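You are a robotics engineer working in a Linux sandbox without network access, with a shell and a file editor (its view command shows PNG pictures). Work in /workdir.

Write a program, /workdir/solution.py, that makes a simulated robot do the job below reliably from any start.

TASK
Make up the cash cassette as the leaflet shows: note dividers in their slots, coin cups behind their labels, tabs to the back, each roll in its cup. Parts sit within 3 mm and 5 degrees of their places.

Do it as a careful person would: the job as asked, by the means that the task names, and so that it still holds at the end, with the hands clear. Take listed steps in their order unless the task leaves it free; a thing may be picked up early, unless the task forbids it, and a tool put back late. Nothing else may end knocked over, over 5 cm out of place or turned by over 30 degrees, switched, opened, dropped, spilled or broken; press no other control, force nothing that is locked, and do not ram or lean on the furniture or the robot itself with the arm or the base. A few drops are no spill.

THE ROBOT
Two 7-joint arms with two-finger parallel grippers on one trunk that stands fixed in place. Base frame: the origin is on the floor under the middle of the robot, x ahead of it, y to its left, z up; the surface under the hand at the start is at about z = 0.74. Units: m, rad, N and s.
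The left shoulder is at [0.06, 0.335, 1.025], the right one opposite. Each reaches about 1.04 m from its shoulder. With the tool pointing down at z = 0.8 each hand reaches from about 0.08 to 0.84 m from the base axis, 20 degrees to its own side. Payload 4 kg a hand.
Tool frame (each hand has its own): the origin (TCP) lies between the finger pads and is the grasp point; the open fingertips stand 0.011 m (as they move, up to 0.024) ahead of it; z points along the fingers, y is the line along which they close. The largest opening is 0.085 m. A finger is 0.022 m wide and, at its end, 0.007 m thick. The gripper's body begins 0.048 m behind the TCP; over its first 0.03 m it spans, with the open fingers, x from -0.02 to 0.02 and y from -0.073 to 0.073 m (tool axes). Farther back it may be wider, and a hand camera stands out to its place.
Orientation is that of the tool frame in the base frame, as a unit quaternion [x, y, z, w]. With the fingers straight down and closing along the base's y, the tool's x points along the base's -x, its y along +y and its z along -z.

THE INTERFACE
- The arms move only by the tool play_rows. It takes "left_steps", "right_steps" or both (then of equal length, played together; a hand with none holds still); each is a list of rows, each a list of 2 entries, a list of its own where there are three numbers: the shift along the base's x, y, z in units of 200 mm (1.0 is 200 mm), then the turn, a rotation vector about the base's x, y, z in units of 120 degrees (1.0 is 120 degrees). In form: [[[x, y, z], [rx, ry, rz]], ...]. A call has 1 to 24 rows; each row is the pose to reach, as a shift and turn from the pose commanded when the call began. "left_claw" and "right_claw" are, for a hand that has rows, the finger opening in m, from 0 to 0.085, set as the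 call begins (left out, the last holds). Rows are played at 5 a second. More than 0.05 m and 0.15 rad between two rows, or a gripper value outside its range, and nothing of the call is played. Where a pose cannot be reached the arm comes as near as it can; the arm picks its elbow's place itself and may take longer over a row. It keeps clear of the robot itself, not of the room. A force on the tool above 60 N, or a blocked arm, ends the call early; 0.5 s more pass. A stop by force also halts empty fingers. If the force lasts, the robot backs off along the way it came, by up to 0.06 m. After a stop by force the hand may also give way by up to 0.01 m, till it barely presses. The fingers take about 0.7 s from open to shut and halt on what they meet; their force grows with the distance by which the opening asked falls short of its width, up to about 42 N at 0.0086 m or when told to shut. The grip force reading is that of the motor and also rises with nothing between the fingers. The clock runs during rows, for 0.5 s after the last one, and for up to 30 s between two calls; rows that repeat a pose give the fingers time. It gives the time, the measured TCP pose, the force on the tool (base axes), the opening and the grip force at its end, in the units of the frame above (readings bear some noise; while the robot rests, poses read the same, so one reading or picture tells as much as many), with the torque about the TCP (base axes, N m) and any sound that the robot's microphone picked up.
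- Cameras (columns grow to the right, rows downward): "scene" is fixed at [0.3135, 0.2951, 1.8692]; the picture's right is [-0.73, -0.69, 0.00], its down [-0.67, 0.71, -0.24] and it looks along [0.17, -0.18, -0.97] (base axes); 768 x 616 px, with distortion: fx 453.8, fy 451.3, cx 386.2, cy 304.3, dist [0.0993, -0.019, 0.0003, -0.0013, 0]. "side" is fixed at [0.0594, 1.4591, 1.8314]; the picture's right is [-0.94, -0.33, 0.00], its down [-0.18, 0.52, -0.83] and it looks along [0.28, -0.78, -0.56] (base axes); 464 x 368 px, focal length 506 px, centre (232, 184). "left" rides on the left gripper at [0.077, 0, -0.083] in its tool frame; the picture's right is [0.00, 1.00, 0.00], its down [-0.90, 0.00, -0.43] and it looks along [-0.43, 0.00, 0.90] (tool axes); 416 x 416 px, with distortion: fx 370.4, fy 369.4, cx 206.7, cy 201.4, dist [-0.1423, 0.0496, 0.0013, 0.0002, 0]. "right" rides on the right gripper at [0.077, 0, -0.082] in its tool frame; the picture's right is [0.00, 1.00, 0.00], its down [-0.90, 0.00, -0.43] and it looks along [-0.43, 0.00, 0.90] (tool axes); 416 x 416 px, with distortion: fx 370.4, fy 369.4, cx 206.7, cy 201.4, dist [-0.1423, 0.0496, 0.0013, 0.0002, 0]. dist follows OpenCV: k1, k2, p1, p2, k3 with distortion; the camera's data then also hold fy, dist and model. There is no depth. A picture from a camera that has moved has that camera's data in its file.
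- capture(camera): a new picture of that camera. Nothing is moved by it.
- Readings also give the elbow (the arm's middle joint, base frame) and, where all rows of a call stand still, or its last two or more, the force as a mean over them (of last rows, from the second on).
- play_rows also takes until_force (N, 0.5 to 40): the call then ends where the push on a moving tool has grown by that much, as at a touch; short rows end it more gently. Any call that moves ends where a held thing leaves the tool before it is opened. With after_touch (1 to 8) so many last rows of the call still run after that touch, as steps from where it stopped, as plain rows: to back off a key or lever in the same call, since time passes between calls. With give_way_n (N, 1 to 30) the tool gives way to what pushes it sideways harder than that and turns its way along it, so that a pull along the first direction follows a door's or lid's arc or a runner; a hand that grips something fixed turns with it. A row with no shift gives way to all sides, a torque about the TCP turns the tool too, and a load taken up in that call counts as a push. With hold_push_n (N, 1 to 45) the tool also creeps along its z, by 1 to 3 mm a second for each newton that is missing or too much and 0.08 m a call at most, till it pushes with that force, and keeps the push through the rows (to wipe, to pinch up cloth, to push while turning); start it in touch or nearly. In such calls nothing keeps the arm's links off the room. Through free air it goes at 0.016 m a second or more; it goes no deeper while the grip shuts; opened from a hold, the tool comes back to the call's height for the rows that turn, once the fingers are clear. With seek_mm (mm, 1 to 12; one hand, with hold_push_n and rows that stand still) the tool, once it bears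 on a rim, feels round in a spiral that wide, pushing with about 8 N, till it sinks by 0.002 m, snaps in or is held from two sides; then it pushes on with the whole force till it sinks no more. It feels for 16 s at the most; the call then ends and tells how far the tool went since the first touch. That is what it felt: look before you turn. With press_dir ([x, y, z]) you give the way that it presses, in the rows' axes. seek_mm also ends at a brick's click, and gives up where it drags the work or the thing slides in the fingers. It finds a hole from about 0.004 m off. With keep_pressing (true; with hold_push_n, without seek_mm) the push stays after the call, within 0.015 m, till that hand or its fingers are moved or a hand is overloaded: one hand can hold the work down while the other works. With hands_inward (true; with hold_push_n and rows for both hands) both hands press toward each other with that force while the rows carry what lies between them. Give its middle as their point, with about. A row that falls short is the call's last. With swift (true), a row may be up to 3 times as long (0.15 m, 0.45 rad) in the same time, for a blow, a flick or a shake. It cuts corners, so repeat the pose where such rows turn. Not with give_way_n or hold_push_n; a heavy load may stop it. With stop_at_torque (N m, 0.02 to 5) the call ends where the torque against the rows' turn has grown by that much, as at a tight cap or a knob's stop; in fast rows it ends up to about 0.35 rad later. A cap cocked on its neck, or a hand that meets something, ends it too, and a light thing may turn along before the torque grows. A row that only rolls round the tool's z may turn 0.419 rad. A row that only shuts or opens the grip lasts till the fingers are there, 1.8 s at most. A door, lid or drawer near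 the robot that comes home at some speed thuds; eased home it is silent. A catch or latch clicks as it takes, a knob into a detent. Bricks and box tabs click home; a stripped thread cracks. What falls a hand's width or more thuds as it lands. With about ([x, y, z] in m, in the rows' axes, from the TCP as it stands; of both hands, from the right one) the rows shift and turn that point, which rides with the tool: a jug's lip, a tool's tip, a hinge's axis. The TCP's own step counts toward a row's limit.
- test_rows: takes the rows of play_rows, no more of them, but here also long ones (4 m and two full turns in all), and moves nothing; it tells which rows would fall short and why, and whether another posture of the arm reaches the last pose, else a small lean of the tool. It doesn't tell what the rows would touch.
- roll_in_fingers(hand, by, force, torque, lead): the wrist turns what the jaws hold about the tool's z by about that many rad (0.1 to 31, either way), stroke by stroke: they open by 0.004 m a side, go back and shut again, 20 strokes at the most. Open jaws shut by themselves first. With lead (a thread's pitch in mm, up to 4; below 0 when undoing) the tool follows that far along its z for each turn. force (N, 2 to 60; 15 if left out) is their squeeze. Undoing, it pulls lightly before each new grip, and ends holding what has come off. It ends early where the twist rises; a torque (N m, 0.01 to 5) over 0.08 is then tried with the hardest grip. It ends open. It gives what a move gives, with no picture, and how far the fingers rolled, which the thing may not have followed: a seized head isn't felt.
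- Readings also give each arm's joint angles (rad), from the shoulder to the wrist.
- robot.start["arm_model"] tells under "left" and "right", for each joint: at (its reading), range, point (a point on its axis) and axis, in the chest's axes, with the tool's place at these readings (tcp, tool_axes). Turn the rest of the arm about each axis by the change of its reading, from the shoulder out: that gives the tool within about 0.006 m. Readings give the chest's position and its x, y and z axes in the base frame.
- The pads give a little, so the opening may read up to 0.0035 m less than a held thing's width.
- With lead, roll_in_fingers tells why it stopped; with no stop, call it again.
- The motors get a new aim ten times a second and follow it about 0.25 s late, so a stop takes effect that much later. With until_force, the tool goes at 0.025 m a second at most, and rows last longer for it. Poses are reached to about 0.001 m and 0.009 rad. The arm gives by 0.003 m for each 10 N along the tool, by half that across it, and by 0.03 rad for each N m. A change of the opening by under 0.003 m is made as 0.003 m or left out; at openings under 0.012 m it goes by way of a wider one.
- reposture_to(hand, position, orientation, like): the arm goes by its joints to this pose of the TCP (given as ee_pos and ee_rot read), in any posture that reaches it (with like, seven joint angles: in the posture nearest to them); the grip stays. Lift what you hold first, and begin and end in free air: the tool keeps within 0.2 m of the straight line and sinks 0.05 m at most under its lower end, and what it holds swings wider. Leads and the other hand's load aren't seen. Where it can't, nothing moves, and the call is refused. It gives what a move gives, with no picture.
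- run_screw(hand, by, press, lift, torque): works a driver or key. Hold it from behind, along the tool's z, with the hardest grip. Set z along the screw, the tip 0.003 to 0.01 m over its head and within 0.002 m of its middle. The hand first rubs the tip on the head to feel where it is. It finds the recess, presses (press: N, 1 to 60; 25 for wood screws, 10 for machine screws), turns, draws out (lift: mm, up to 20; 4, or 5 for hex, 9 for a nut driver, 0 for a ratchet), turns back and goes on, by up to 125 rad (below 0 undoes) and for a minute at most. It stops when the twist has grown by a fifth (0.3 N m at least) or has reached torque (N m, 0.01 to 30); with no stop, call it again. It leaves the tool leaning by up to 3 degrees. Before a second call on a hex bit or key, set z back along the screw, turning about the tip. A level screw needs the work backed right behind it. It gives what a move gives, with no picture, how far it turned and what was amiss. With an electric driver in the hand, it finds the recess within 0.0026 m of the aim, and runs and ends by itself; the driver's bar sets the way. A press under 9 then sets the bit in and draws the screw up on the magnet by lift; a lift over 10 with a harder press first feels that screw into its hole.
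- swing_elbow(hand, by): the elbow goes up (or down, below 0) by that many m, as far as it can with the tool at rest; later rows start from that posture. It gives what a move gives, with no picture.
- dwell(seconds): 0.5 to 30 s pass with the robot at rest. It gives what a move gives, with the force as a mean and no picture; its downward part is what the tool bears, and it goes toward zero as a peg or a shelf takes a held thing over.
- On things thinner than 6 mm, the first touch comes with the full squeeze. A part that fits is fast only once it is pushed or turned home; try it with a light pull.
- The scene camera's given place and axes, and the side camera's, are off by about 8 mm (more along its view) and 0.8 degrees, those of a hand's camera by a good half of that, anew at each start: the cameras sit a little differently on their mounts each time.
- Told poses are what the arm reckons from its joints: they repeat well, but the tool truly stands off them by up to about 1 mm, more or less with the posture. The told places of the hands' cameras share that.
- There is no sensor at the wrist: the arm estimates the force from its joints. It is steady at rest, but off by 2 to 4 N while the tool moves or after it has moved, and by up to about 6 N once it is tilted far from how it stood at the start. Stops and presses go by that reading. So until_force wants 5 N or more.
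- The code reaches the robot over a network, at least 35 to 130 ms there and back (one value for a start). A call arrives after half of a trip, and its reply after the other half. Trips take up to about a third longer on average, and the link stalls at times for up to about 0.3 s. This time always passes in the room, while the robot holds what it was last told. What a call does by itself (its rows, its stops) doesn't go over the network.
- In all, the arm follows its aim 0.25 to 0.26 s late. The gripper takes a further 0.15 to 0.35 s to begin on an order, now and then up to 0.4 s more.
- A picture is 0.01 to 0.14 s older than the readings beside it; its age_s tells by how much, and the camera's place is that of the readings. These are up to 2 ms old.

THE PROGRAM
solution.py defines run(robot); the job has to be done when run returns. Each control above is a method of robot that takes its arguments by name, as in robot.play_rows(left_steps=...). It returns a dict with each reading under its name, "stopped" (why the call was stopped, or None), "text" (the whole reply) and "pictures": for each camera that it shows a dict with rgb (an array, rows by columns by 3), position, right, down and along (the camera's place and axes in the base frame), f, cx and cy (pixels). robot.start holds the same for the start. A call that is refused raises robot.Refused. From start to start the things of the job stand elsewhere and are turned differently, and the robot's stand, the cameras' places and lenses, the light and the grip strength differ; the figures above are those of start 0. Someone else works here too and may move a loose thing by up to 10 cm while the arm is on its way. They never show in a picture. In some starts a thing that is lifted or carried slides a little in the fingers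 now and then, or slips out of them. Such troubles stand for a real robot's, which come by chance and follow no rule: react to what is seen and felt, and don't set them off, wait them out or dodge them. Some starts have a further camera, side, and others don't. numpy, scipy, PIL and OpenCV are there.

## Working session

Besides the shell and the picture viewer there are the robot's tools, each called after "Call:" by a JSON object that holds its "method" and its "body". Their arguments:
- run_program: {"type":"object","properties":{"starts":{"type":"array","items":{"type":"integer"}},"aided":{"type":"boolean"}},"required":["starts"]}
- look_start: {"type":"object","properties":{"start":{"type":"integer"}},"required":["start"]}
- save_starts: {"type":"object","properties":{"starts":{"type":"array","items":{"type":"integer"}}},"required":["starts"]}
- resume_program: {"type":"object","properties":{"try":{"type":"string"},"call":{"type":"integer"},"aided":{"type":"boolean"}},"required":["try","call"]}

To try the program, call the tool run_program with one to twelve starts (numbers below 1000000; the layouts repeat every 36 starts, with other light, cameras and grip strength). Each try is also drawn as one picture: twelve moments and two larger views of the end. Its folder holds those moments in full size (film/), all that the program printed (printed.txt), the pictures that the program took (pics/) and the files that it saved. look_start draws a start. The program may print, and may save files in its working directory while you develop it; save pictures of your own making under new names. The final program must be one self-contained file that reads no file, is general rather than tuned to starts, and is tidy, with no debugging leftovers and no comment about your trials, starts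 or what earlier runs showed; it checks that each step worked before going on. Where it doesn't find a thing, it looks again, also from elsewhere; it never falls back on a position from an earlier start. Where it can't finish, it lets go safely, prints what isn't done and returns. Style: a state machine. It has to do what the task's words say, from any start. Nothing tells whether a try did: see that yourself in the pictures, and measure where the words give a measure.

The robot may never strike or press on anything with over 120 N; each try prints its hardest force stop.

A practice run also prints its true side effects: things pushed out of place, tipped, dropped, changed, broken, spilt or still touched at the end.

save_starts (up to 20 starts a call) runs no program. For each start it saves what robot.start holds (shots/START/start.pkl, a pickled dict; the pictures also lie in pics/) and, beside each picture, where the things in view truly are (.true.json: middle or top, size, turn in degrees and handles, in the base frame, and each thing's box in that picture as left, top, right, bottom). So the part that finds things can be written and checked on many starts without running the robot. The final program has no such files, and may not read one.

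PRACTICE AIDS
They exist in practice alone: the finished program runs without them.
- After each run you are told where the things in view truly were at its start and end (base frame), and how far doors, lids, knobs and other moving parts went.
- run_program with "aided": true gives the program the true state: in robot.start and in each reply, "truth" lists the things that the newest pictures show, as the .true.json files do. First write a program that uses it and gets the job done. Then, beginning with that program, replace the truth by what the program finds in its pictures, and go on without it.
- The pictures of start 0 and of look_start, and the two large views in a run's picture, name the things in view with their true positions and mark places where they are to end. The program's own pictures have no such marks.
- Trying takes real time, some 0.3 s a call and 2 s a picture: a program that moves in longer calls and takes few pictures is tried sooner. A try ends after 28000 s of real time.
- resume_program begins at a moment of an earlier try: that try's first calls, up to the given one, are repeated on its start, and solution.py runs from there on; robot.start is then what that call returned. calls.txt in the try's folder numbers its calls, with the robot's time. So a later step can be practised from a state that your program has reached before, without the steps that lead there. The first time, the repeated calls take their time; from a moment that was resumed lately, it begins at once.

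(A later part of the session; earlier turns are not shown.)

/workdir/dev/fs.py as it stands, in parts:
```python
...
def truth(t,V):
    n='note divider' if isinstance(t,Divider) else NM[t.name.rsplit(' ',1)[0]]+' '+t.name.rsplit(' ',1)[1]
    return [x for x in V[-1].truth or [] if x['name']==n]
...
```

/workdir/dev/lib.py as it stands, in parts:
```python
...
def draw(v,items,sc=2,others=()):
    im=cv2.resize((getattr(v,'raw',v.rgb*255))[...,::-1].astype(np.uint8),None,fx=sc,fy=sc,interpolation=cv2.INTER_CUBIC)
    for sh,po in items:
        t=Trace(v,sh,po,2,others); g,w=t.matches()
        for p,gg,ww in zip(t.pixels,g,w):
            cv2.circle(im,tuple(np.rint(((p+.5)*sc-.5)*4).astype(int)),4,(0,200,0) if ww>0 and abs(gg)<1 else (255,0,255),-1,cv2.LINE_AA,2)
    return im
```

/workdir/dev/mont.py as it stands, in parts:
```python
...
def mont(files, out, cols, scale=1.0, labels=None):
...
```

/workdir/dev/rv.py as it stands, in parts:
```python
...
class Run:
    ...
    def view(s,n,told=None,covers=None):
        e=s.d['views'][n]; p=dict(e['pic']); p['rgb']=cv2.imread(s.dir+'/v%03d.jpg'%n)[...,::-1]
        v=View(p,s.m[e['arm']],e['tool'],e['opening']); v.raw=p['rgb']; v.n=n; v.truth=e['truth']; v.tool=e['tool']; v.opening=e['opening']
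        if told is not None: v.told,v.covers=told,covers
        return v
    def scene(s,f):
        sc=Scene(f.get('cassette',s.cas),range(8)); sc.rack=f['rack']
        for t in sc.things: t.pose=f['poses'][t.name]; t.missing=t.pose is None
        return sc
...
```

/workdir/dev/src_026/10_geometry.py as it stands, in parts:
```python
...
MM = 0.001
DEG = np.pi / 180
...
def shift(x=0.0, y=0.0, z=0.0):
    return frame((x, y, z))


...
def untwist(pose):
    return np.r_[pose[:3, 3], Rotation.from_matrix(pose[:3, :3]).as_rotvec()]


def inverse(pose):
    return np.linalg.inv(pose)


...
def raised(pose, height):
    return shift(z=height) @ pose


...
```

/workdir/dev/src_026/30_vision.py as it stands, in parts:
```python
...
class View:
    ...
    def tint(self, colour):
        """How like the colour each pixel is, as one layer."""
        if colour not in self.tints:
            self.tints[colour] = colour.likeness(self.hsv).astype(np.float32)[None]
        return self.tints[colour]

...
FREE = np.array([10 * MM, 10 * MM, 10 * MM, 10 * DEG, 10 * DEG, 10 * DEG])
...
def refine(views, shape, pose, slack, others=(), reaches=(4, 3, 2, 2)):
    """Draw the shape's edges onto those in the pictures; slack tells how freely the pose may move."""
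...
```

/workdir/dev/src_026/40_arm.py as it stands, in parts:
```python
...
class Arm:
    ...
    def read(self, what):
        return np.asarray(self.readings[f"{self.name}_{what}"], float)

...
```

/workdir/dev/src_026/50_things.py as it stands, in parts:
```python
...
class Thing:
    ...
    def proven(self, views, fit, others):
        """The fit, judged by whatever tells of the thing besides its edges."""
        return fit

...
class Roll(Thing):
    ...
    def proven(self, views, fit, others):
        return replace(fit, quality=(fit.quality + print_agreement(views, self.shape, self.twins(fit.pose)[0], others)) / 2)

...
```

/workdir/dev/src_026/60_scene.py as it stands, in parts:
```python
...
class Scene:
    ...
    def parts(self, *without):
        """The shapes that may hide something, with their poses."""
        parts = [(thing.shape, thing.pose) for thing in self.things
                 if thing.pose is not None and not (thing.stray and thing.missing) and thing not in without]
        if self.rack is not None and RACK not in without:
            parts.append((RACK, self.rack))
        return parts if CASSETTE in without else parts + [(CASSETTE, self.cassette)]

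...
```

```bash
cd /workdir/dev && cat fs.py && cat ../src/50_things.py
```

```text
from rv import *
NM=dict(zip(COINS,['one cent','two cent','five cent','ten cent','twenty cent','fifty cent','one euro','two euro']))
class FA(Arm):
    def __init__(s,n): s.name=n; s.side=1 if n=='left' else -1
A={n:FA(n) for n in('left','right')}
def gs(p):
    if not p: return 'NONE'
    g=p.grasp; return 'c%.1f %s w%.0f tip%s z%s'%(p.cost,p.arm.name[0],g.width/MM,np.rint(carry(g.pose,(0,0,tip_reach(g.width)))/MM).astype(int),np.round(g.pose[:3,2],1))+(' => '+gs(p.relay) if p.relay else '')
def case(R,n,when='before'):
    d=[d for d in R.d['drops'] if d['views'][0]==n][0]; e=d[when]
    sc=Scene(e['cassette'],range(8)); sc.middle=e['middle']; sc.rack=sc.rack_home=e['rack']; sc.mat=e['mat']
    from sim import LF; sc.leaflet=e.get('leaflet') or (LEAFLET,sc._leaflet_at(*np.array(LF[int(R.dir.split('start')[1])%36])*(MM,MM,DEG)))
    for x in sc.things: x.pose=e['poses'][x.name]; x.missing,x.stray,x.seated=e['flags'][x.name]
    sc.racked={x:p for x,p in sc.racked.items() if x.name in e['racked']}
    return sc,[t for t in sc.things if t.name==d['name']][0],[R.view(n) for n in d['views']]
def setup(R):
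    e=R.d['setup']; sc=Scene(e['cassette'],range(8)); sc.middle=e['middle']; sc.rack=sc.rack_home=e['rack']; sc.mat=e['mat']; sc.leaflet=e['leaflet']
    for x in sc.things: x.pose=e['poses'][x.name]; x.missing,x.stray,x.seated=e['flags'][x.name]
    return sc
def latest(pat='0*'):
    best={}
    for run in sorted(glob.glob('../runs/'+pat)):
        try:
            R=Run(run.split('/')[-1])
            if R.d['views'] and R.d['views'][1]['truth']: best[int(run.split('start')[1])]=R
        except Exception as e: pass
    return sorted(best.items())
def truth(t,V):
    n='note divider' if isinstance(t,Divider) else NM[t.name.rsplit(' ',1)[0]]+' '+t.name.rsplit(' ',1)[1]
    return [x for x in V[-1].truth or [] if x['name']==n]
def err(t,V,pose):
    return min([np.linalg.norm(t.middle(pose)-x['centre'])/MM for x in truth(t,V)] or [-1])
if __name__=='__main__':
    ims=[];L=[]
    for a in sys.argv[4:]:
        s,n,ks=(a+':012').split(':')[:3]; R=Run(sys.argv[1]+'_start'+s); sc,t,V=case(R,int(n),'after')
        for k in ks: ims.append(draw(V[int(k)],[] if t.missing else [(t.shape,t.pose)],1,sc.parts(t))); L.append(a)
    mont(ims,'/workdir/view/a.png',int(sys.argv[2]),float(sys.argv[3]),L)


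# ---------------------------------------------------------------- the things and how to hold them

COINS = ("1 ct", "2 ct", "5 ct", "10 ct", "20 ct", "50 ct", "1 euro", "2 euro")
HUES = ((-10, 9), (200, 232), (15, 36), (105, 150), (42, 68), (262, 305))  # from 5 ct upward
NEUTRAL = (0.0, 0.2)
DARK = Colour(vivid=NEUTRAL, shade=(0.0, 0.6))
CUP_COLOURS = [Colour(vivid=NEUTRAL, shade=(0.72, 2.0)), Colour(vivid=NEUTRAL, shade=(0.28, 0.62)),
               *map(Colour, HUES)]
ROLL_COLOURS = [Colour(vivid=NEUTRAL, shade=(0.9, 2.0)), Colour(vivid=NEUTRAL, shade=(0.5, 1.0)),
                *map(Colour, HUES[:2]), Colour((20, 48), (0.42, 1.0), (0.9, 2.0)), *map(Colour, HUES[3:])]
MAT = Colour((20, 42), (0.3, 0.65))
AHEAD, LEFT = np.eye(3)[:2]
HALF_TURN = turn(z=np.pi)
OVERTURN = turn(x=np.pi)


def both_ways(*values):
    return [0] * (0 in values) + [value * sign for value in values if value for sign in (1, -1)]


PITCHES = both_ways(0, 8, 16, 24, 32, 40)
ALL_PITCHES = both_ways(0, 15, 30, 45, 60, 75, 90)


@dataclass(eq=False)
class Grasp:
    pose: np.ndarray    # of the tool, in the frame of the thing
    width: float
    opening: float
    cost: float
    grope: float = 0.0  # so much deeper the fingers go, unless they touch what it lies on

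    @property
    def spare(self):
        """So much less deep it still holds."""
        return 8 * MM if self.width < 5 * MM else 2 * MM


def pinches(tip, closing, width, opening, cost=0.0, approach=-UP, pitches=PITCHES, grope=0.0):
    """Grasps that close along a line, with the fingers' foremost corner as deep as the tip (all in mm)."""
    for across, pitch in itertools.product((closing, -closing), pitches):
        middle = (np.array(tip) - approach * 11 * abs(np.sin(pitch * DEG))) * MM
        pose = frame(middle, np.c_[np.cross(across, approach), across, approach]) @ turn(y=pitch * DEG)
        yield Grasp(pose @ shift(z=-tip_reach(width * MM)), width * MM, opening * MM,
                    cost + (abs(pitch) + max(-pitch, 0) / 2) / 30, grope * MM)


class Thing:
    """A part that has a seat in the cassette."""
    hand = "right"
    turns = 18      # steps of 10 degrees until it looks the same again
    drop = 0.0      # from how high above its seat it may be let go
    sure = 0.7      # the share of its edges that has to agree with a picture
    coloured = 0.45  # the share of it that has to show its colour
    leeway = np.array([2 * MM, 2 * MM, 0])  # an offset that doesn't count, since its seat encloses it
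    play = np.array([6 * MM, 3 * MM, 0, 0, 0, 3 * DEG])  # so far round its seat it is looked for
    freedom = np.ones(6)
    stance = np.eye(4)
    ridges = ()

    def __init__(self, name, shape, paint, seat):
        self.name, self.shape, self.paint, self.seat = name, shape, paint, seat
        self.pose, self.missing, self.seated = None, True, False
        self.tries = self.postponed = self.centrings = 0
        self.misgrasps = []  # poses of the tool at which a grasp failed
        self.blanks = []  # where it seemed to be when the fingers shut on nothing
        self.drags = []  # those that have been tried on it
        self.stray = False  # it may lie any way up, and on anything

    @property
    def colour(self):
        """A stray thing may turn a face to the light that is brighter than its top view."""
        return replace(self.paint, shade=(self.paint.shade[0], self.paint.shade[1] * (1.5 if self.stray else 1)))

    def twins(self, pose):
        """The poses that are as good as this one."""
        return [pose, pose @ HALF_TURN]

    def rivals(self, pose):
        """The poses that a picture may pass off as this one."""
        return [pose]

    def variants(self, pose):
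        """The same for a stray thing."""
        return self.rivals(pose)

    def guesses(self, views):
        return laid_on_lines(views, self.shape, self.colour, self.ridges)

    def fit(self, views, poses, span, others, guesses=1, play=0.0):
        """The best fit near any of the poses; the first of them is favoured."""
        fits = [locate(views, self.shape, pose, span * self.freedom, others, None, guesses, play * self.freedom)
                for pose in poses]
        return max(fits, key=lambda fit: fit.quality + 0.015 * (fit is fits[0]))

    def proven(self, views, fit, others):
        """The fit, judged by whatever tells of the thing besides its edges."""
        return fit

    def has_own_print(self, views, pose, others=()):
        return True

    def is_laid_out(self, view, pose):
        """Whether it shows as one of its kind does before it has been touched."""
        return True

    def routes(self, goal):
        """The ways by which it may be carried, the best first, each as its poses on the way."""
        return [[goal]]

    def entry(self, attempt):
        """The way from just above the cassette's walls into the seat, relative to the seat."""
        return [shift(z=(WALL + 4 - FLOOR) * MM)]

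    def stroke(self, way):
        """How a fingertip that bears on it moves, to draw it that way."""
        return way

    def tint(self, views, pose):
        return np.median([self.colour.share(view, carry(pose, self.shape.core)) for view in views])

    def foot(self, pose):
        return carry(pose, corners(self.shape.bounds))[:, 2].min()

    def middle(self, pose):
        return carry(pose, self.shape.bounds.mean(0))

    def crest(self):
        """The highest point of its waist, or the middle of its top where that is level."""
        body = self.shape.body
        return carry(self.pose, body.mean(0) + np.ptp(body, axis=0) * (0, 0.5, 0.5) * np.clip(self.pose[2, :3] / 0.3, -1, 1))

    def off_seat(self):
        """How far its middle is from its place, and by what angle it is turned from it."""
        off = (self.middle(self.pose) - self.middle(self.seat)) @ self.seat[:3, :3]
        return (np.linalg.norm(np.maximum(np.abs(off) - self.leeway, 0)),
                min(apart(self.seat, pose)[1] for pose in self.twins(self.pose)))

    def is_in_view(self, views):
        return np.mean([view.shows(carry(self.pose, self.shape.core)) for view in views]) > 0.9

    def is_home(self):
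        return not self.missing and bool(np.all(np.less(self.off_seat(), (2.8 * MM, 4.5 * DEG))))


class Divider(Thing):
    sure = 0.6
    coloured = 0.25
    leeway = np.array([12 * MM, 0, 0])
    stance = turn(x=np.pi / 2)
    ridges = [shift(z=24 * MM)]

    def __init__(self, name, seat):
        super().__init__(f"{name} note divider", DIVIDER, Colour(vivid=NEUTRAL, shade=(0.55, 2.0)), seat)

    def rivals(self, pose):
        return [rival for rival in (pose, pose @ OVERTURN) if rival[2, 2] > -0.8]

    def variants(self, pose):
        """Only the upper rim may show, and then its lean is uncertain."""
        rim = shift(z=np.copysign(24 * MM, pose[2, 2]))
        return self.rivals(pose) + [pose @ rim @ turn(x=angle * DEG) @ inverse(rim) for angle in both_ways(7, 14, 21, 28)]

    def grasps(self):
        for x in both_ways(0, 15, 30):
            yield from pinches((x, 0, -4), LEFT, 3, 18, abs(x) / 40)

    def rare_grasps(self):
        """By its faces from any edge, and from edge to edge."""
        for x, side, depth in itertools.product(both_ways(0, 22, 44, 60), (1, -1), (28, 15)):
            yield from pinches((x, 0, side * (24 - depth)), LEFT, 3, 16, abs(x) / 30 + (28 - depth) / 20,
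                               -side * UP, ALL_PITCHES)
        for x, side, skew, spare in itertools.product(
                both_ways(0, 20, 40, 56, 67), (1, -1), np.array(both_ways(0, 10, 20)) * DEG, (10, 5)):
            _, approach, closing = turn(x=skew)[:3, :3].T * side
            width = 48 * np.cos(skew) + 3 * abs(np.sin(skew))
            outward = max(abs(x) - 40, 0) / 4  # near an end, a shallow grip would let it twist out
            deeper = 0 if skew else outward
            yield from pinches(x * AHEAD + approach * (24 * abs(np.sin(skew)) - 1.5 + deeper), closing, width,
                               width + spare, 15 / spare + abs(x) / 60 + max(outward - 4, 0) + abs(skew) * 4,
                               approach, both_ways(0, 12, 25), 9 - deeper)

    def entry(self, attempt):
        """The far corner goes in first and slides up to the wall; then the near corner swings in."""
        corner, extra = shift(77.4 * MM, 0, -24 * MM), 0.5 * (attempt % 3)
        steps = [(-2.5, 4, 4), (-2.5, -6, 4), (0.8 + extra, -6, 4), (1 + extra, -6, 0), (0.3 + extra, -8, 0)]
        return [shift(x * MM, 0, (WALL - FLOOR + z) * MM) @ corner @ turn(y=tilt * DEG) @ inverse(corner)
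                for x, z, tilt in steps]


class Cup(Thing):
    hand = "left"
    turns = 36
    drop = 12 * MM
    ridges = [shift(0, y * MM, z * MM) @ turn(z=angle) for y in (-19.5, 19.5) for z in (1, RIM) for angle in (0, np.pi)]

    def __init__(self, coin, seat):
        super().__init__(f"{COINS[coin]} cup", CUP, CUP_COLOURS[coin], seat)

    def twins(self, pose):
        return [pose]

    def rivals(self, pose):
        return [pose, pose @ HALF_TURN]

    def grasps(self):
        for x, y in itertools.product(both_ways(0, 20), both_ways(18.7)):
            yield from pinches((x, y, RIM - 17), LEFT, 2.5, 13, abs(x) / 50)
        yield from pinches((53.7, 0, TAB - 25), AHEAD, 2.5, 13, 1.0)
        yield from pinches((-53.7, 0, RIM - 16), AHEAD, 2.5, 13, 2.0)

    def rare_grasps(self):
        """By the end of a side wall, by the tab from the side, and round the body."""
        for x, y in itertools.product(both_ways(36), both_ways(18.7)):
            yield from pinches((x, y, RIM - 14), LEFT, 2.5, 13, 1.2, pitches=ALL_PITCHES)
        for y in both_ways(0, 6):
            yield from pinches((53.7, y, TAB - 21), AHEAD, 2.5, 13, 1.0, pitches=ALL_PITCHES)
        for x, side in itertools.product(both_ways(0, 20, 38), (1, -1)):
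            yield from pinches((x, 0, RIM / 2 - 9 * side), LEFT, 40, 50, 2.5, -side * UP, ALL_PITCHES)
            yield from pinches((x, -10 * side, RIM / 2), UP, RIM, RIM + 10, 2.5, -side * LEFT, ALL_PITCHES)


class Roll(Thing):
    drop = 34 * MM
    freedom = np.array([1, 1, 1, 0, 1, 1])

    def __init__(self, coin, cup):
        shape = ROLLS[coin]
        super().__init__(f"{COINS[coin]} roll", shape, ROLL_COLOURS[coin],
                         cup.seat @ shift(z=3.8 * MM + shape.radius))
        self.ink = {0: -1, 1: 1}.get(coin, 0)
        self.leeway = np.array([52 * MM - shape.length / 2, 17 * MM - shape.radius, 2 * MM])
        self.play = np.r_[self.leeway[0], Thing.play[1:]]

    def twins(self, pose):
        upright = pose @ turn(x=np.arctan2(-pose[2, 1], pose[2, 2]))
        return [twin @ turn(x=angle * DEG) for twin in super().twins(upright)
                for angle in (both_ways(0, 15, 30, 60, 90) if self.stray else [0])]

    def guesses(self, views):
        return slid_along_sight(views, self.shape, self.colour)

    def proven(self, views, fit, others):
        return replace(fit, quality=(fit.quality + print_agreement(views, self.shape, self.twins(fit.pose)[0], others)) / 2)

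    def has_own_print(self, views, pose, others=()):
        """Of the two pale wrappers, one has dark lettering and the other bright."""
        return not self.ink or self.ink * print_contrast(views, self.shape, self.twins(pose)[0], others) > 0.015

    def is_laid_out(self, view, pose):
        beside = np.array(list(itertools.product((-20, 0, 20), (-22, 22), [-8]))) * MM
        return MAT.share(view, carry(pose, beside)) > 0.3 and self.has_own_print([view], pose)

    def routes(self, goal):
        """Across the cups, so that it can't fall into a wrong one."""
        goal = goal @ shift(x=-5 * MM)
        aside = carry(inverse(goal), self.pose[:3, 3])[1]
        across = [[goal @ shift(y=aside) @ quarter, goal @ quarter, goal]
                  for quarter in (turn(z=np.pi / 2), turn(z=-np.pi / 2))]
        return across * bool(abs(aside) > 0.03) + [[goal]]

    def stroke(self, way):
        """Sideways it rolls, half as far as the finger goes, and it mustn't roll out from under it."""
        across = way - self.pose[:3, 0] * (way @ self.pose[:3, 0])
        return (way + across) * (1, 1, 0) / max(np.linalg.norm(across) / (6 * MM), 1)

    def way_to_middle(self):
        return self.seat[:3, 0] * ((self.seat - self.pose)[:3, 3] @ self.seat[:3, 0])

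    def grasps(self):
        radius = self.shape.radius / MM
        for depth in (min(radius - 2, 10), radius - 4.6):
            yield from pinches((0, 0, -depth), LEFT, 2 * radius, 2 * radius + 9, (10 - depth) / 2)

    def rare_grasps(self):
        """Off its middle, steeply, and from end to end."""
        radius, length = self.shape.radius / MM, self.shape.length / MM
        for x, depth in itertools.product(np.linspace(5 - length / 2, length / 2 - 5, 11), (12, radius - 2, 3)):
            yield from pinches((x, 0, -depth), LEFT, 2 * radius, 2 * radius + 7, 1 + abs(x) / 15 + (12 - depth) / 3,
                               pitches=[pitch for pitch in ALL_PITCHES if abs(pitch) < 8 * depth])
        if length < 80:
            yield from pinches((0, 0, -4), AHEAD, length, min(length + 10, 85), 4.0)
```

```bash
cd /workdir/runs/027_start322 && python3 -c "
import cv2,numpy as np
im=[cv2.imread('v%03d.jpg'%i) for i in (40,41,42,43,44,45)]
cv2.imwrite('/workdir/view/a.png',np.vstack([np.hstack(im[:3]),np.hstack(im[3:])]))"; sed -n 100,116p calls.txt | cut -c1-200
```

```text
100 236.5 s capture
101 238.6 s play_rows
102 238.9 s capture
103 268.1 s play_rows
104 268.2 s capture
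105 271.9 s play_rows
106 273.5 s play_rows
107 275.6 s play_rows
108 280.2 s play_rows
109 284.4 s play_rows
110 288.4 s play_rows
111 288.6 s capture
112 288.7 s capture
113 293.8 s play_rows
114 294.0 s capture
115 294.1 s capture
116 297.3 s play_rows
```

View /workdir/view/a.png

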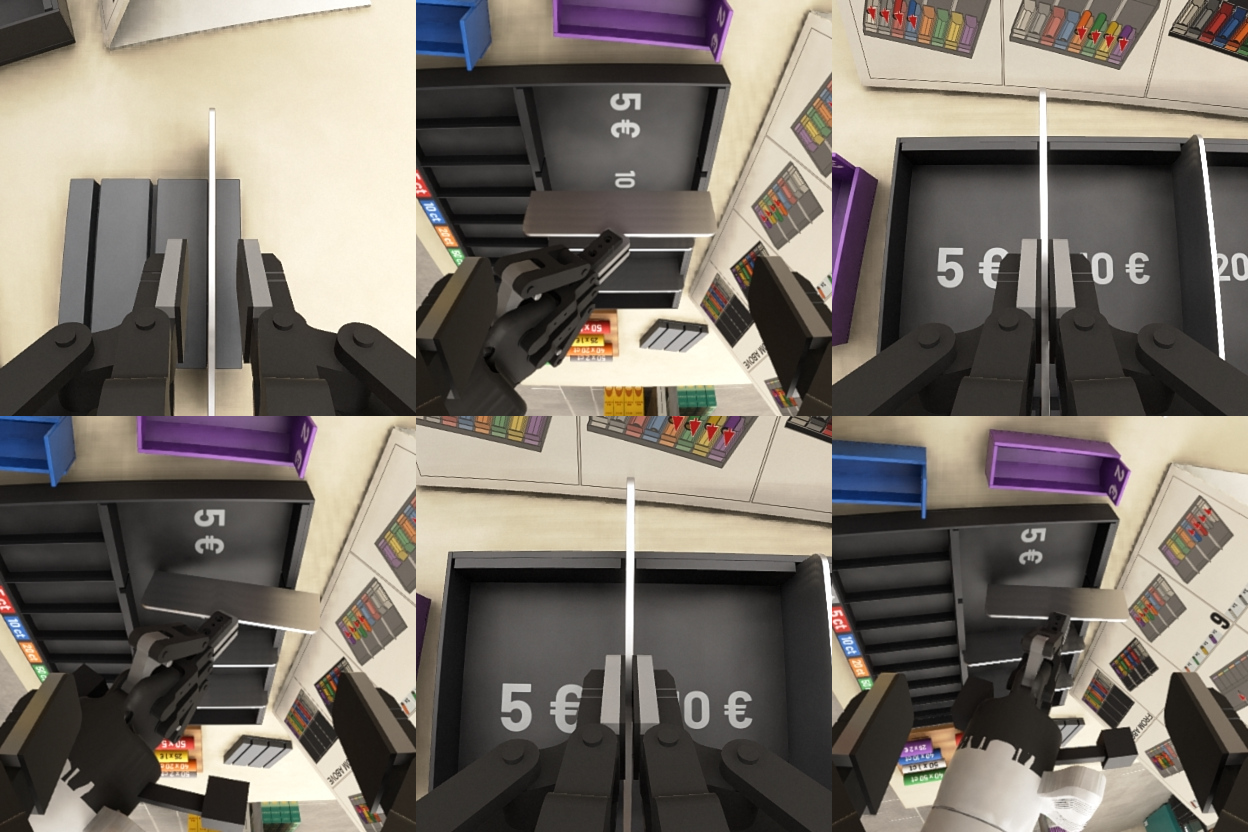

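```bash
cd /workdir/dev && cat rv.py && sed -n 1,260p ../src/30_vision.py
```

```text
from lib import *
class Run:
    def __init__(s,name):
        s.dir=glob.glob(f'/workdir/runs/{name}')[0]; s.d=pickle.load(open(s.dir+'/data.pkl','rb')); s.m={}
        for h,(e,w) in s.d['mounts'].items(): m=Mount(); m.error,m.white=e,w; s.m[h]=m
        s.cas=s.d['cassette']
    def view(s,n,told=None,covers=None):
        e=s.d['views'][n]; p=dict(e['pic']); p['rgb']=cv2.imread(s.dir+'/v%03d.jpg'%n)[...,::-1]
        v=View(p,s.m[e['arm']],e['tool'],e['opening']); v.raw=p['rgb']; v.n=n; v.truth=e['truth']; v.tool=e['tool']; v.opening=e['opening']
        if told is not None: v.told,v.covers=told,covers
        return v
    def scene(s,f):
        sc=Scene(f.get('cassette',s.cas),range(8)); sc.rack=f['rack']
        for t in sc.things: t.pose=f['poses'][t.name]; t.missing=t.pose is None
        return sc
    def fit(s,n):
        f=[f for f in s.d['fits'] if n in [v[0] for v in f['views']]]
        if not f: return None
        f=f[-1]; sc=s.scene(f); t=[t for t in sc.things if t.name==f['name']][0]
        return f,sc,t,[s.view(*v) for v in f['views']]
if __name__=='__main__':
    R=Run(sys.argv[1]); cols,scale=int(sys.argv[2]),float(sys.argv[3]); ims=[]
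    for a in sys.argv[4:]:
        n=int(a.rstrip('r')); x=None if a.endswith('r') else R.fit(n)
        if x: f,sc,t,V=x; ims.append(draw([v for v in V if v.n==n][0],[(t.shape,f['pose'])],scale,sc.parts(t)))
        else: ims.append(draw(R.view(n),[],scale))
    mont(ims,'/workdir/view/a.png',cols,1,labels=sys.argv[4:])


# ---------------------------------------------------------------- pictures and model fitting

def tip_reach(opening):
    """How far the fingertips stand ahead of the TCP: the fingers swing on links."""
    link = 0.0571
    return 0.024 - link + np.sqrt(link ** 2 - (opening / 2 - 0.0063) ** 2)


def finger_boxes(opening):
    tip, half = tip_reach(opening) / MM, opening / 2 / MM
    return np.array([solid for s in (-1, 1) for solid in (
        box(-11, 11, s * half, s * (half + 7.5), tip - 38, tip),
        box(-8, 8, s * half, s * (half + 13.5), tip - 38, tip - 6),
        box(-14, 14, s * half, s * (half + 18), tip - 46, tip - 36),
        box(-19, 19, s * half, s * (half + 34), tip - 60, tip - 44),
        box(-19, 19, s * half, s * (half * 0.55 + 50), tip - 76, tip - 56))])


def direction_of(run):
    """Which of the 12 directions of the edge maps lies across an edge that runs this way."""
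    return np.rint(np.arctan2(run[..., 0], -run[..., 1]) * 12 / np.pi).astype(int) % 12


class Mount:
    """How a camera truly sits, as a correction to its told pose, and what it makes of white."""

    def __init__(self):
        self.error = np.eye(4)
        self.white = np.ones(3, np.float32)
        self.offsets = [np.zeros(3)]  # shifts that brought its views from the side in line with the other camera's


class View:
    def __init__(self, picture, mount, tool, opening):
        self.told = frame(picture["position"], Rotation.from_matrix(
            np.c_[picture["right"], picture["down"], picture["along"]]).as_matrix())
        self.mount, self.covers, self.tints = mount, [], {}
        self.cover(finger_boxes(opening), tool)
        self.focal = np.array([picture["f"], picture.get("fy", picture["f"])])
        self.centre = np.array([picture["cx"], picture["cy"]])
        self.lens = np.asarray(picture.get("dist", np.zeros(5)))
        self.rgb = cv2.GaussianBlur(np.asarray(picture["rgb"], np.float32) / 255, (0, 0), 0.7)
        self.size = np.array(self.rgb.shape[1::-1])

    @property
    def pose(self):
        return self.told @ self.mount.error

    def cover(self, boxes, pose):
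        """Note a part of the robot that stands in the picture."""
        self.covers.append((boxes, inverse(self.told) @ pose))

    def project(self, points):
        local = carry(inverse(self.pose), points)
        depth = np.maximum(local[..., 2], 1e-3)
        x, y = local[..., 0] / depth, local[..., 1] / depth
        k1, k2, p1, p2, k3 = self.lens
        r = np.minimum(x * x + y * y, 2.0)
        gain = 1 + r * (k1 + r * (k2 + r * k3))
        bent = np.stack([x * gain + 2 * p1 * x * y + p2 * (r + 2 * x * x),
                         y * gain + 2 * p2 * x * y + p1 * (r + 2 * y * y)], -1)
        return bent * self.focal + self.centre

    def ground(self, pixel, height):
        """The point at that height which shows at the pixel."""
        bent = (np.asarray(pixel, float) - self.centre) / self.focal
        ray = self.pose[:3, :3] @ np.r_[cv2.undistortPoints(bent[None, None], np.eye(3), self.lens)[0, 0], 1]
        return self.pose[:3, 3] + ray * (height - self.pose[2, 3]) / min(ray[2], -0.2)

    @cached_property
    def hsv(self):
        """Hue, saturation and brightness, free of the cast and with the table's brightness near 1."""
        return cv2.cvtColor(cv2.GaussianBlur(self.rgb, (0, 0), 1) / self.mount.white, cv2.COLOR_RGB2HSV)

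    def tint(self, colour):
        """How like the colour each pixel is, as one layer."""
        if colour not in self.tints:
            self.tints[colour] = colour.likeness(self.hsv).astype(np.float32)[None]
        return self.tints[colour]

    @cached_property
    def edge_maps(self):
        """For each of 12 directions, how clear an edge lies across it near each pixel."""
        right, down = (cv2.Sobel(self.rgb, cv2.CV_32F, *order) / 8 for order in ((1, 0), (0, 1)))
        power = (right ** 2 + down ** 2).mean(2)
        maps = []
        for angle in np.arange(12) * np.pi / 12:
            part = ((right * np.cos(angle) + down * np.sin(angle)) ** 2).mean(2)
            level = (part / (part + 0.018 ** 2) * (part / (power + 1e-9)) ** 4).astype(np.float32)
            maps.append(cv2.GaussianBlur(cv2.dilate(level, np.ones((3, 3))), (0, 0), 1.3))
        return np.array(maps)

    @cached_property
    def segments(self):
        """The ends, in pixels, of the straight edges in the picture."""
        detector = cv2.createLineSegmentDetector(cv2.LSD_REFINE_STD, 1.0, 0.6, 1.0)
        found = [detector.detect((layer * 255).astype(np.uint8))[0] for layer in (self.rgb.max(2), self.rgb.min(2))]
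        ends = np.vstack([np.zeros((0, 1, 4))] + [lines for lines in found if lines is not None]).reshape(-1, 2, 2)
        return ends[np.linalg.norm(ends[:, 0] - ends[:, 1], axis=1) > 24]

    def look_up(self, layers, layer, pixels):
        """The values at the pixels; outside the picture, 0."""
        at = np.rint(pixels).astype(int)
        within = np.clip(at, 0, self.size - 1)
        return layers[layer, within[..., 1], within[..., 0]] * (at == within).all(-1)

    def edginess(self, points, along):
        """How clear an edge the picture has at each of the points, running that way."""
        pixels = self.project(points)
        return self.look_up(self.edge_maps, direction_of(self.project(points + along * MM) - pixels), pixels)

    def colours(self, pixels):
        grid = np.clip(pixels, -10, 3000).astype(np.float32).reshape(len(pixels), -1, 2)
        found = cv2.remap(self.rgb, grid, None, cv2.INTER_LINEAR, borderMode=cv2.BORDER_REPLICATE)
        return found.reshape(*pixels.shape[:-1], 3)

    def shows(self, points, others=()):
        """Which points lie in the picture, behind neither the robot nor one of the others."""
        pixels = self.project(points)
        seen = ((pixels > 4) & (pixels < self.size - 5)).all(1)
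        covers = [(shape.boxes, pose, 0.8 * MM) for shape, pose in others]
        covers += [(boxes, self.told @ pose, 2 * MM) for boxes, pose in self.covers]
        for boxes, pose, margin in covers:
            back = inverse(pose)
            seen[seen] = ~hidden(carry(back, points[seen]), carry(back, self.pose[:3, 3]), boxes, margin)
        return seen


class Trace:
    """A shape's edges laid into a view, and how strong an edge the picture has beside each."""
    STEP = 0.5

    def __init__(self, view, shape, pose, reach, others=()):
        edges = shape.edges(carry(inverse(pose), view.pose[:3, 3]), pose[2, :3])
        whole = max(len(edges.points), 1)
        edges = edges[view.shows(carry(pose, edges.points), others)]
        spots = carry(pose, edges.points)
        pixels = view.project(spots)
        moves = np.stack([(view.project(spots + axis * 1e-5) - pixels) / 1e-5 for axis in pose[:3, :3].T], 2)
        run = np.einsum("nij,nj->ni", moves, edges.along)
        keep = np.linalg.norm(run, axis=1) > 0.12 * np.linalg.norm(moves, axis=(1, 2))
        edges, moves, run, self.pixels = edges[keep], moves[keep], unit(run[keep]), pixels[keep]
        self.view, self.edges, self.share = view, edges, len(self.pixels) / whole
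        self.normals = run[:, ::-1] * [1, -1]
        across = np.einsum("ni,nij->nj", self.normals, moves)
        self.slopes = np.c_[across, np.cross(edges.points, across)]
        away = np.outer(1 / carry(inverse(view.pose), spots[keep])[:, 2], view.pose[:3, 2] @ pose[:3, :3])
        self.recession = np.c_[away, np.cross(edges.points, away)]
        self.offsets = np.arange(-np.ceil(reach), np.ceil(reach) + 0.1, self.STEP)
        self.strength = np.zeros((0, len(self.offsets)))
        if len(self.pixels):
            self.strength = self._strength(run, np.sign((across * edges.brighter).sum(1)))

    def _strength(self, run, sign):
        steps = np.r_[self.offsets[0] - self.STEP, self.offsets, self.offsets[-1] + self.STEP]
        line = self.pixels[:, None] + steps[:, None] * self.normals[:, None]
        colours = sum(self.view.colours(line + k * run[:, None]) for k in (-1.5, 0, 1.5)) / 3
        change = colours[:, 2:] - colours[:, :-2]
        return np.sqrt((change ** 2).mean(2)) * (change.sum(2) * sign[:, None] >= 0)

    def _peaks(self):
        """From 0 to 1, how clear the edge is at each offset (but the outermost) where there is one."""
        before, here, after = self.strength[:, :-2], self.strength[:, 1:-1], self.strength[:, 2:]
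        return np.where((here > before) & (here >= after) & (here > 0.009), here / (here + 0.025), 0)

    def votes(self, twists, blur):
        """How well the edges would sit after each of these small changes of the pose."""
        if not len(self.pixels):
            return np.zeros(len(twists))
        level = cv2.dilate(self._peaks().astype(np.float32), np.ones((1, 2 * int(blur / self.STEP) + 1)))
        level = cv2.GaussianBlur(level, (0, 1), blur / self.STEP)
        moves = self.slopes @ twists.T / (1 + self.recession @ twists.T)
        index = np.rint((moves - self.offsets[1]) / self.STEP).astype(np.intp)
        return np.take_along_axis(level, np.clip(index, 0, level.shape[1] - 1), 1).sum(0)

    def matches(self):
        """For each point the offset in pixels to the nearest clear edge, and a weight."""
        peaks = self._peaks()
        best = (peaks * np.exp(-(self.offsets[1:-1] / self.offsets[-1]) ** 2 * 1.5)).argmax(1)
        rows = np.arange(len(peaks))
        a, b, c = (self.strength[rows, best + k] for k in range(3))
        fine = np.clip(0.5 * (c - a) / np.maximum(2 * b - a - c, 1e-9), -1, 1)
        return self.offsets[best + 1] + fine * self.STEP, peaks[rows, best]


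@dataclass
class Fit:
    pose: np.ndarray
    quality: float = 0.0   # the share of the edges in view that agree with the pictures
    clarity: float = 0.0   # the same, with faint edges counting less
    share: float = 0.0     # the share of the edges that is in view


FLAT = np.array([10 * MM, 10 * MM, 0, 0, 0, 10 * DEG])
FREE = np.array([10 * MM, 10 * MM, 10 * MM, 10 * DEG, 10 * DEG, 10 * DEG])


def search(views, shape, pose, span, others=(), count=1, budget=8000):
    """The best distinct poses on a grid that spans so much, along and about the shape's own axes."""
    slopes = np.vstack([Trace(view, shape, pose, 1, others).slopes for view in views])
    if len(slopes) < 8:
        return [pose]
    sweep = np.percentile(np.abs(slopes), 90, axis=0) * span
    pitch = 1.0
    while np.prod(2 * np.ceil(sweep / pitch) + 1) > budget:
        pitch *= 1.1
    axes = [np.linspace(-s, s, 2 * int(np.ceil(w / pitch)) + 1) for s, w in zip(span, sweep)]
    twists = np.stack(np.meshgrid(*axes), -1).reshape(-1, 6)
    reach = min((np.abs(slopes) @ span).max() + 3, 120)
    votes = sum(Trace(view, shape, pose, reach, others).votes(twists, 0.45 * pitch) for view in views)
    found = []
    for _ in range(count):
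        best = twists[votes.argmax()]
        found.append(pose @ twist(best))
        votes[(np.abs(twists - best) <= 0.3 * span).all(1)] = 0
    return found


def refine(views, shape, pose, slack, others=(), reaches=(4, 3, 2, 2)):
    """Draw the shape's edges onto those in the pictures; slack tells how freely the pose may move."""
    start = pose
    for reach in reaches:
        traces = [Trace(view, shape, pose, reach, others) for view in views]
        slopes = np.vstack([trace.slopes for trace in traces])
        if len(slopes) < 8:
            return Fit(pose)
        leeway = np.maximum(np.linalg.norm(slopes[:, :3], axis=1) * 0.35 * MM, 1)
        slopes = slopes * slack
        gaps, weights = np.hstack([trace.matches() for trace in traces])
        gone = untwist(inverse(start) @ pose) / np.maximum(slack, 1e-9) * (slack > 0)
        step = np.zeros(6)
        for width in (reach, reach / 2, reach / 4, reach / 4):
            trust = weights / (1 + ((gaps - slopes @ step) / width / leeway) ** 2)
            step = np.linalg.solve(slopes.T @ (slopes * trust[:, None]) + 4 * np.eye(6),
                                   slopes.T @ (gaps * trust) - 4 * gone)
        pose = pose @ twist(step * slack)
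    miss = np.abs(gaps - slopes @ step) / leeway
    return Fit(pose, np.mean((weights > 0) & (miss < 1)), np.mean(weights * np.exp(-miss ** 2 / 2)),
               max(trace.share for trace in traces))


def locate(views, shape, pose, span, others=(), slack=None, guesses=1, play=0.0):
    """The best fit within the span, and some play; of two that are nearly as good, the one nearer to the pose."""
    slack = span + play if slack is None else slack
    starts = search(views, shape, pose, span, others, guesses) + [pose] * (guesses > 1)
    fits = [refine(views, shape, search(views, shape, start, np.maximum(span * 0.25, play), others)[0], slack, others)
            for start in starts]
    return max(fits, key=lambda fit: fit.clarity * (
        1 - 0.06 * np.linalg.norm(untwist(inverse(pose) @ fit.pose)[span > 0] / span[span > 0])))


def unrolled(view, roll, pose, others, facing):
    """The brightness of a roll's wrapper, round it and along it; not a number where it doesn't show."""
    skin, outward = carry(pose, roll.skin), unit(roll.skin * (0, 1, 1)) @ pose[:3, :3].T
    seen = view.shows(skin.reshape(-1, 3), others).reshape(skin.shape[:2])
    seen &= (outward * unit(view.pose[:3, 3] - skin)).sum(2) > facing
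    return np.where(seen, view.colours(view.project(skin)).mean(2), np.nan)
```

```bash
cd /workdir/dev && cat > t.py <<'E'
from fs import *
R=Run('027_start322')
F=[f for f in R.d['fits'] if 42 in [v[0] for v in f['views']]]
f=F[0]; sc=R.scene(f); t=[t for t in sc.things if t.name==f['name']][0]; V=[R.view(*v) for v in f['views']]
t.stray=True
print([v.n for v in V],[ (x['centre'],x['tilt']) for x in truth(t,V)], f['start'][:3,3])
ims=[]
for dz in (0,-10,-15,-20,-24,-28):
    fit=t.fit(V,[f['start']@shift(z=dz*MM)],f['span'],sc.parts(t),3,f['play'])
    print(dz,'q%.2f c%.2f s%.2f'%(fit.quality,fit.clarity,fit.share),untwist(inverse(f['start'])@fit.pose)/[MM,MM,MM,DEG,DEG,DEG],'%.2f'%t.tint(V,fit.pose),[ '%.2f'%refine([v],t.shape,fit.pose,FREE*1e-3,sc.parts(t),(2,)).quality for v in V])
for p in (f['start'],F[1]['pose'],fit.pose):
    ims.append(draw(V[1],[(t.shape,p)],1,sc.parts(t)))
mont(ims,'/workdir/view/a.png',3,1.2)
E
OMP_NUM_THREADS=1 python3 t.py
# distribution of first-look slides in all hook runs
cat > t2.py <<'E'
import glob,re,collections,numpy as np
rows=[]
for d in sorted(glob.glob('../runs/0*')):
    n=int(d.split('/')[-1][:3])
    if n<15: continue
    try: L=open(d+'/log.txt').read().split('\n')
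    except: continue
    name=None;last=None;tr=0
    for i,l in enumerate(L):
        m=re.match(r'([0-9A-Z ]+) try (\d+)',l)
        if m: name=m.group(1); tr=int(m.group(2))
        if l.startswith(' carry>ALIGN'):
            fs=[]
            for k in L[i+1:i+8]:
                m=re.match(r'   fit v(\d+) q(\S+) s(\S+) tint(\S+) d \[(.*?)\]',k)
                if m and (not fs or fs[0][0]==m.group(1)): fs.append((m.group(1),float(m.group(2)),np.array(m.group(5).split(),float),k.split(']',1)[1]))
                elif fs: break
            if fs: rows.append((d.split('/')[-1],name,tr,fs))
print(len(rows))
for r in rows:
    f=max(r[3],key=lambda f:f[1])
    if np.linalg.norm(f[2][:3])>7 or np.abs(f[2][3:]).max()>7 or f[1]<0.7: print(r[0],r[1],r[2],' | '.join('v%s q%.2f %s %s'%(x[0],x[1],np.rint(x[2]).astype(int),x[3][:26]) for x in r[3]))
E
python3 t2.py | sed 's/  */ /g' | cut -c1-190
```

```text
[42, 41] [([0.697, -0.038, 0.771], 0), ([0.696, 0.05, 0.771], 0), ([0.695, 0.138, 0.82], 1)] [0.7  0.14 0.84]
0 q0.54 c0.43 s0.66 [ -0.56  -0.72 -10.09  -0.78  -0.56   0.78] 0.69 ['0.78', '0.45']
-10 q0.80 c0.58 s0.76 [ -0.24  -0.41 -23.57  -0.4   -0.53   0.39] 0.66 ['0.93', '0.77']
-15 q0.79 c0.59 s0.76 [ -0.41  -0.88 -23.92  -0.95  -0.8    0.75] 0.66 ['0.95', '0.74']
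-20 q0.79 c0.59 s0.76 [ -0.41  -0.88 -23.92  -0.94  -0.8    0.75] 0.66 ['0.95', '0.74']
-24 q0.80 c0.59 s0.76 [ -0.41  -0.86 -23.9   -0.93  -0.79   0.74] 0.66 ['0.95', '0.74']
-28 q0.82 c0.62 s0.76 [ -0.32  -0.75 -23.8   -0.91  -0.67   0.61] 0.66 ['0.95', '0.76']
953
017_start107 1 EURO ROLL 1 v162 q0.66 [ 0 0 1 0 -1 0] | v162 q0.67 [ 0 0 1 0 -1 1] 
019_start219 LEFT NOTE DIVIDER 2 v75 q0.67 [ 4 2 -2 -1 0 1] err[ 1.4 -3.4 -2.8] yaw1 | v75 q0.67 [ 4 2 -3 -1 0 1] err[ 1.4 -3.4 -2.8] yaw1 
021_start110 1 EURO ROLL 1 v169 q0.68 [ 1 0 1 0 -1 0] | v169 q0.68 [ 1 0 2 0 -2 0] 
021_start111 MIDDLE NOTE DIVIDER 1 v30 q0.89 [ -1 0 -10 -1 0 0] 
021_start116 2 CT CUP 1 v54 q0.95 [ 0 -1 -12 0 0 0] 
025_start272 10 CT CUP 2 v97 q0.94 [ 1 -1 3 -16 0 0] err[-0.4 0.1 0.1] yaw0 
026_start266 1 EURO ROLL 2 v207 q0.74 [-1 -1 9 0 1 -1] | v207 q1.00 [ -2 -10 24 0 0 0] 
026_start307 2 EURO ROLL 2 v225 q0.67 [ 0 0 1 0 -1 0] | v225 q0.65 [-2 -3 -2 0 -1 0] 
027_start284 1 EURO ROLL 2 v246 q0.66 [-2 0 0 0 1 0] 
027_start311 1 CT CUP 2 v65 q0.84 [ 4 -2 -12 -1 -3 0] err[-0.6 -0.4 -0.3] yaw0 
027_start312 50 CT ROLL 2 v230 q0.92 [ 0 0 -6 0 10 0] 
027_start319 2 EURO ROLL 1 v244 q0.76 [-2 1 10 0 1 1] | v244 q1.00 [ -2 -14 23 0 -1 1] 
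027_start322 LEFT NOTE DIVIDER 2 v42 q0.54 [ -1 -1 -10 -1 0 1] err[-0.1 -1. 13.5] yaw-0 | v42 q0.69 [-21 1 25 0 0 -1] err[-20.5 0.5 48.9] ya
```

View /workdir/view/a.png

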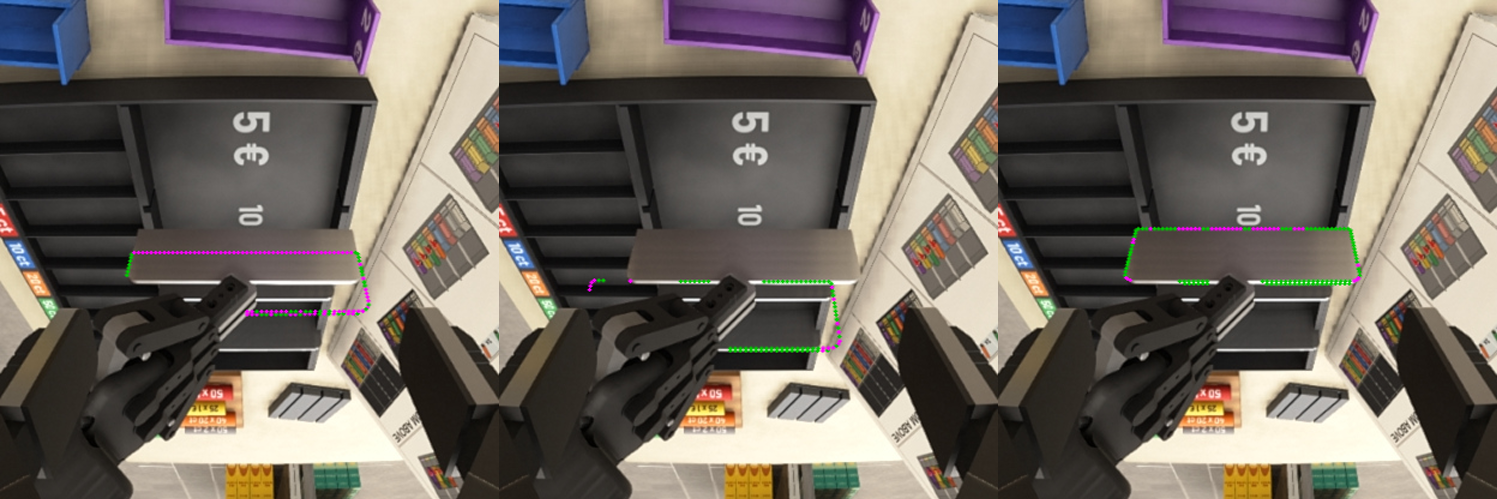

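```bash
cd /workdir/dev && X='anchor|fingers' W=135 ./lg 027_start319 '^2 EURO ROLL' 'zzz' | head -24;  X='anchor|fingers' W=135 ./lg 026_start266 '^1 EURO ROLL try 2' '^2 EURO' | head -24; cat > t.py <<'E'
from fs import *
ims=[]
for run,n in (('027_start319',244),('026_start266',207)):
    R=Run(run)
    F=[f for f in R.d['fits'] if n in [v[0] for v in f['views']]]
    f=F[0]; sc=R.scene(f); t=[t for t in sc.things if t.name==f['name']][0]; V=[R.view(*v) for v in f['views']]
    for dz in (0,-10,-20):
        fit=t.fit(V,[raised(f['start'],dz*MM)],f['span'],sc.parts(t),3,f['play'])
        print(dz,'q%.2f c%.2f s%.2f'%(fit.quality,fit.clarity,fit.share),'p%.2f'%t.proven(V,fit,sc.parts(t)).quality,untwist(inverse(f['start'])@fit.pose)/[MM,MM,MM,DEG,DEG,DEG],'%.2f'%t.tint(V,fit.pose))
        if dz==-10: p=fit.pose
    ims+=[draw(v,[(t.shape,p)],1,sc.parts(t)) for v in V]
mont(ims,'/workdir/view/a.png',4,1)
E
OMP_NUM_THREADS=1 python3 t.py
```

```text
2 EURO ROLL try 1 #735 t1847
 survey v239 2 euro roll stray [-103. -269. 25.] up[0. -0. 1.] q0.90 
 hunt>PLAN #742 cpu8.2 
 plan>GRASP #742 cpu3.3 r w56 tip[0 0 -4] z[0. 0. -1.] cost4.0
 carry>ALIGN #749 F[-1.5 -0.4 -1.5] w55.9
 fit v244 q0.76 s0.64 tint0.48 d [-1.6 0.9 9.7 -0. 0.9 0.9] 
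 fit v244 q1.00 s0.31 tint0.00 d [-1.5 -14.3 23. 0. -0.9 0.7] 
 fit v246 q0.78 s0.69 tint0.49 d [-1.4 1.7 10.8 -0. 0.8 0.8] 
 fit v246 q1.00 s0.31 tint0.00 d [-1.5 -17.3 19.7 0. -0.1 -0.1] 
 fit v248 q0.82 s0.62 tint0.98 d [-1.5 0.6 9.2 -0. 0.7 0.7] 
 fit v248 q0.95 s0.34 tint0.00 d [-1.5 -16.1 21. -0. 0.7 -0.9] 
 fit v250 q0.88 s0.62 tint0.87 d [-0. 0.5 0.9 0. -0.9 0.7] 
 fit v250 q0.86 s0.47 tint0.00 d [-1.5 -18.3 19.1 -0. 0.7 -0.9] 
 lower>CHECK #766 F[1.1 -0.1 -1.4] w65.6
 fit v252 q0.94 s0.69 tint0.74 d [0. -0.9 0.6 -0. 0.2 0.2] 
 check>CHOOSE #769 off 0.0 mm 0.3 deg
 return_rack>INSPECT #769 
 survey v253 right note divider seated q0.94 err[-0.9 -0.1 -0.4]
 survey v256 left note divider seated q0.96 err[-0. -0.3 -0.5]
 survey v259 1 ct cup seated q0.90 err[-0.5 0.3 -0.3]
 survey v262 50 ct cup seated q0.94 err[-0.7 0.5 -0.2]
 inspect>FINISH #794 cpu17.3 
 finish>DONE #795 
1 EURO ROLL try 2 #608 t1517
 survey v202 1 euro roll stray [-78. -112. 49.] up[-0. -0. 1.] q0.85 
 hunt>PLAN #614 cpu15.3 
 plan>GRASP #614 cpu7.0 r w59 tip[0 0 -4] z[0. 0. -1.] cost4.9
 carry>ALIGN #621 F[0.3 0.9 -3.1] w58.9
 fit v207 q0.74 s0.60 tint0.50 d [-1.4 -1.3 8.7 0. 0.9 -0.7] 
 fit v207 q1.00 s0.30 tint0.01 d [-1.5 -9.6 24. 0. -0. -0.] 
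 fit v209 q0.92 s0.60 tint0.50 d [-1.5 -1.9 -1.8 -0. 0.7 -0.9] 
 fit v209 q0.95 s0.62 tint0.50 d [-1.5 -1.8 -1.8 0. 0.1 -0.7] 
 fit v211 q0.93 s0.60 tint1.00 d [-1.5 -0.2 -0.2 0. -0.8 0.8] 
 fit v211 q1.00 s0.33 tint0.05 d [-1.5 -10.7 22.9 -0. 0.8 -0.8] 
 lower>CHECK #635 F[1.1 1.6 -1.9] w69.6
 fit v213 q0.99 s0.68 tint1.00 d [2.2 -0.3 -0.6 0. -0. -0.] 
 check>CHOOSE #638 off 0.0 mm 0.1 deg
0 q0.76 c0.57 s0.64 p0.38 [-1.6   0.95  9.8  -0.    0.89  0.85] 0.48
-10 q0.69 c0.50 s0.62 p0.35 [-1.44 -9.53  0.13 -0.    0.91  0.9 ] 0.50
-20 q0.45 c0.28 s0.62 p0.28 [ -1.04   6.72 -28.34  -0.    -0.03  -0.03] 0.99
0 q0.63 c0.52 s0.63 p0.72 [-0.02 -0.75 -0.81 -0.   -0.79  0.87] 1.00
-10 q0.61 c0.51 s0.60 p0.68 [-1.48 -0.41 -0.46 -0.    0.03  0.09] 1.00
-20 q0.50 c0.31 s0.95 p0.32 [ -1.04   7.65 -23.97   0.     0.79  -0.75] 1.00
```

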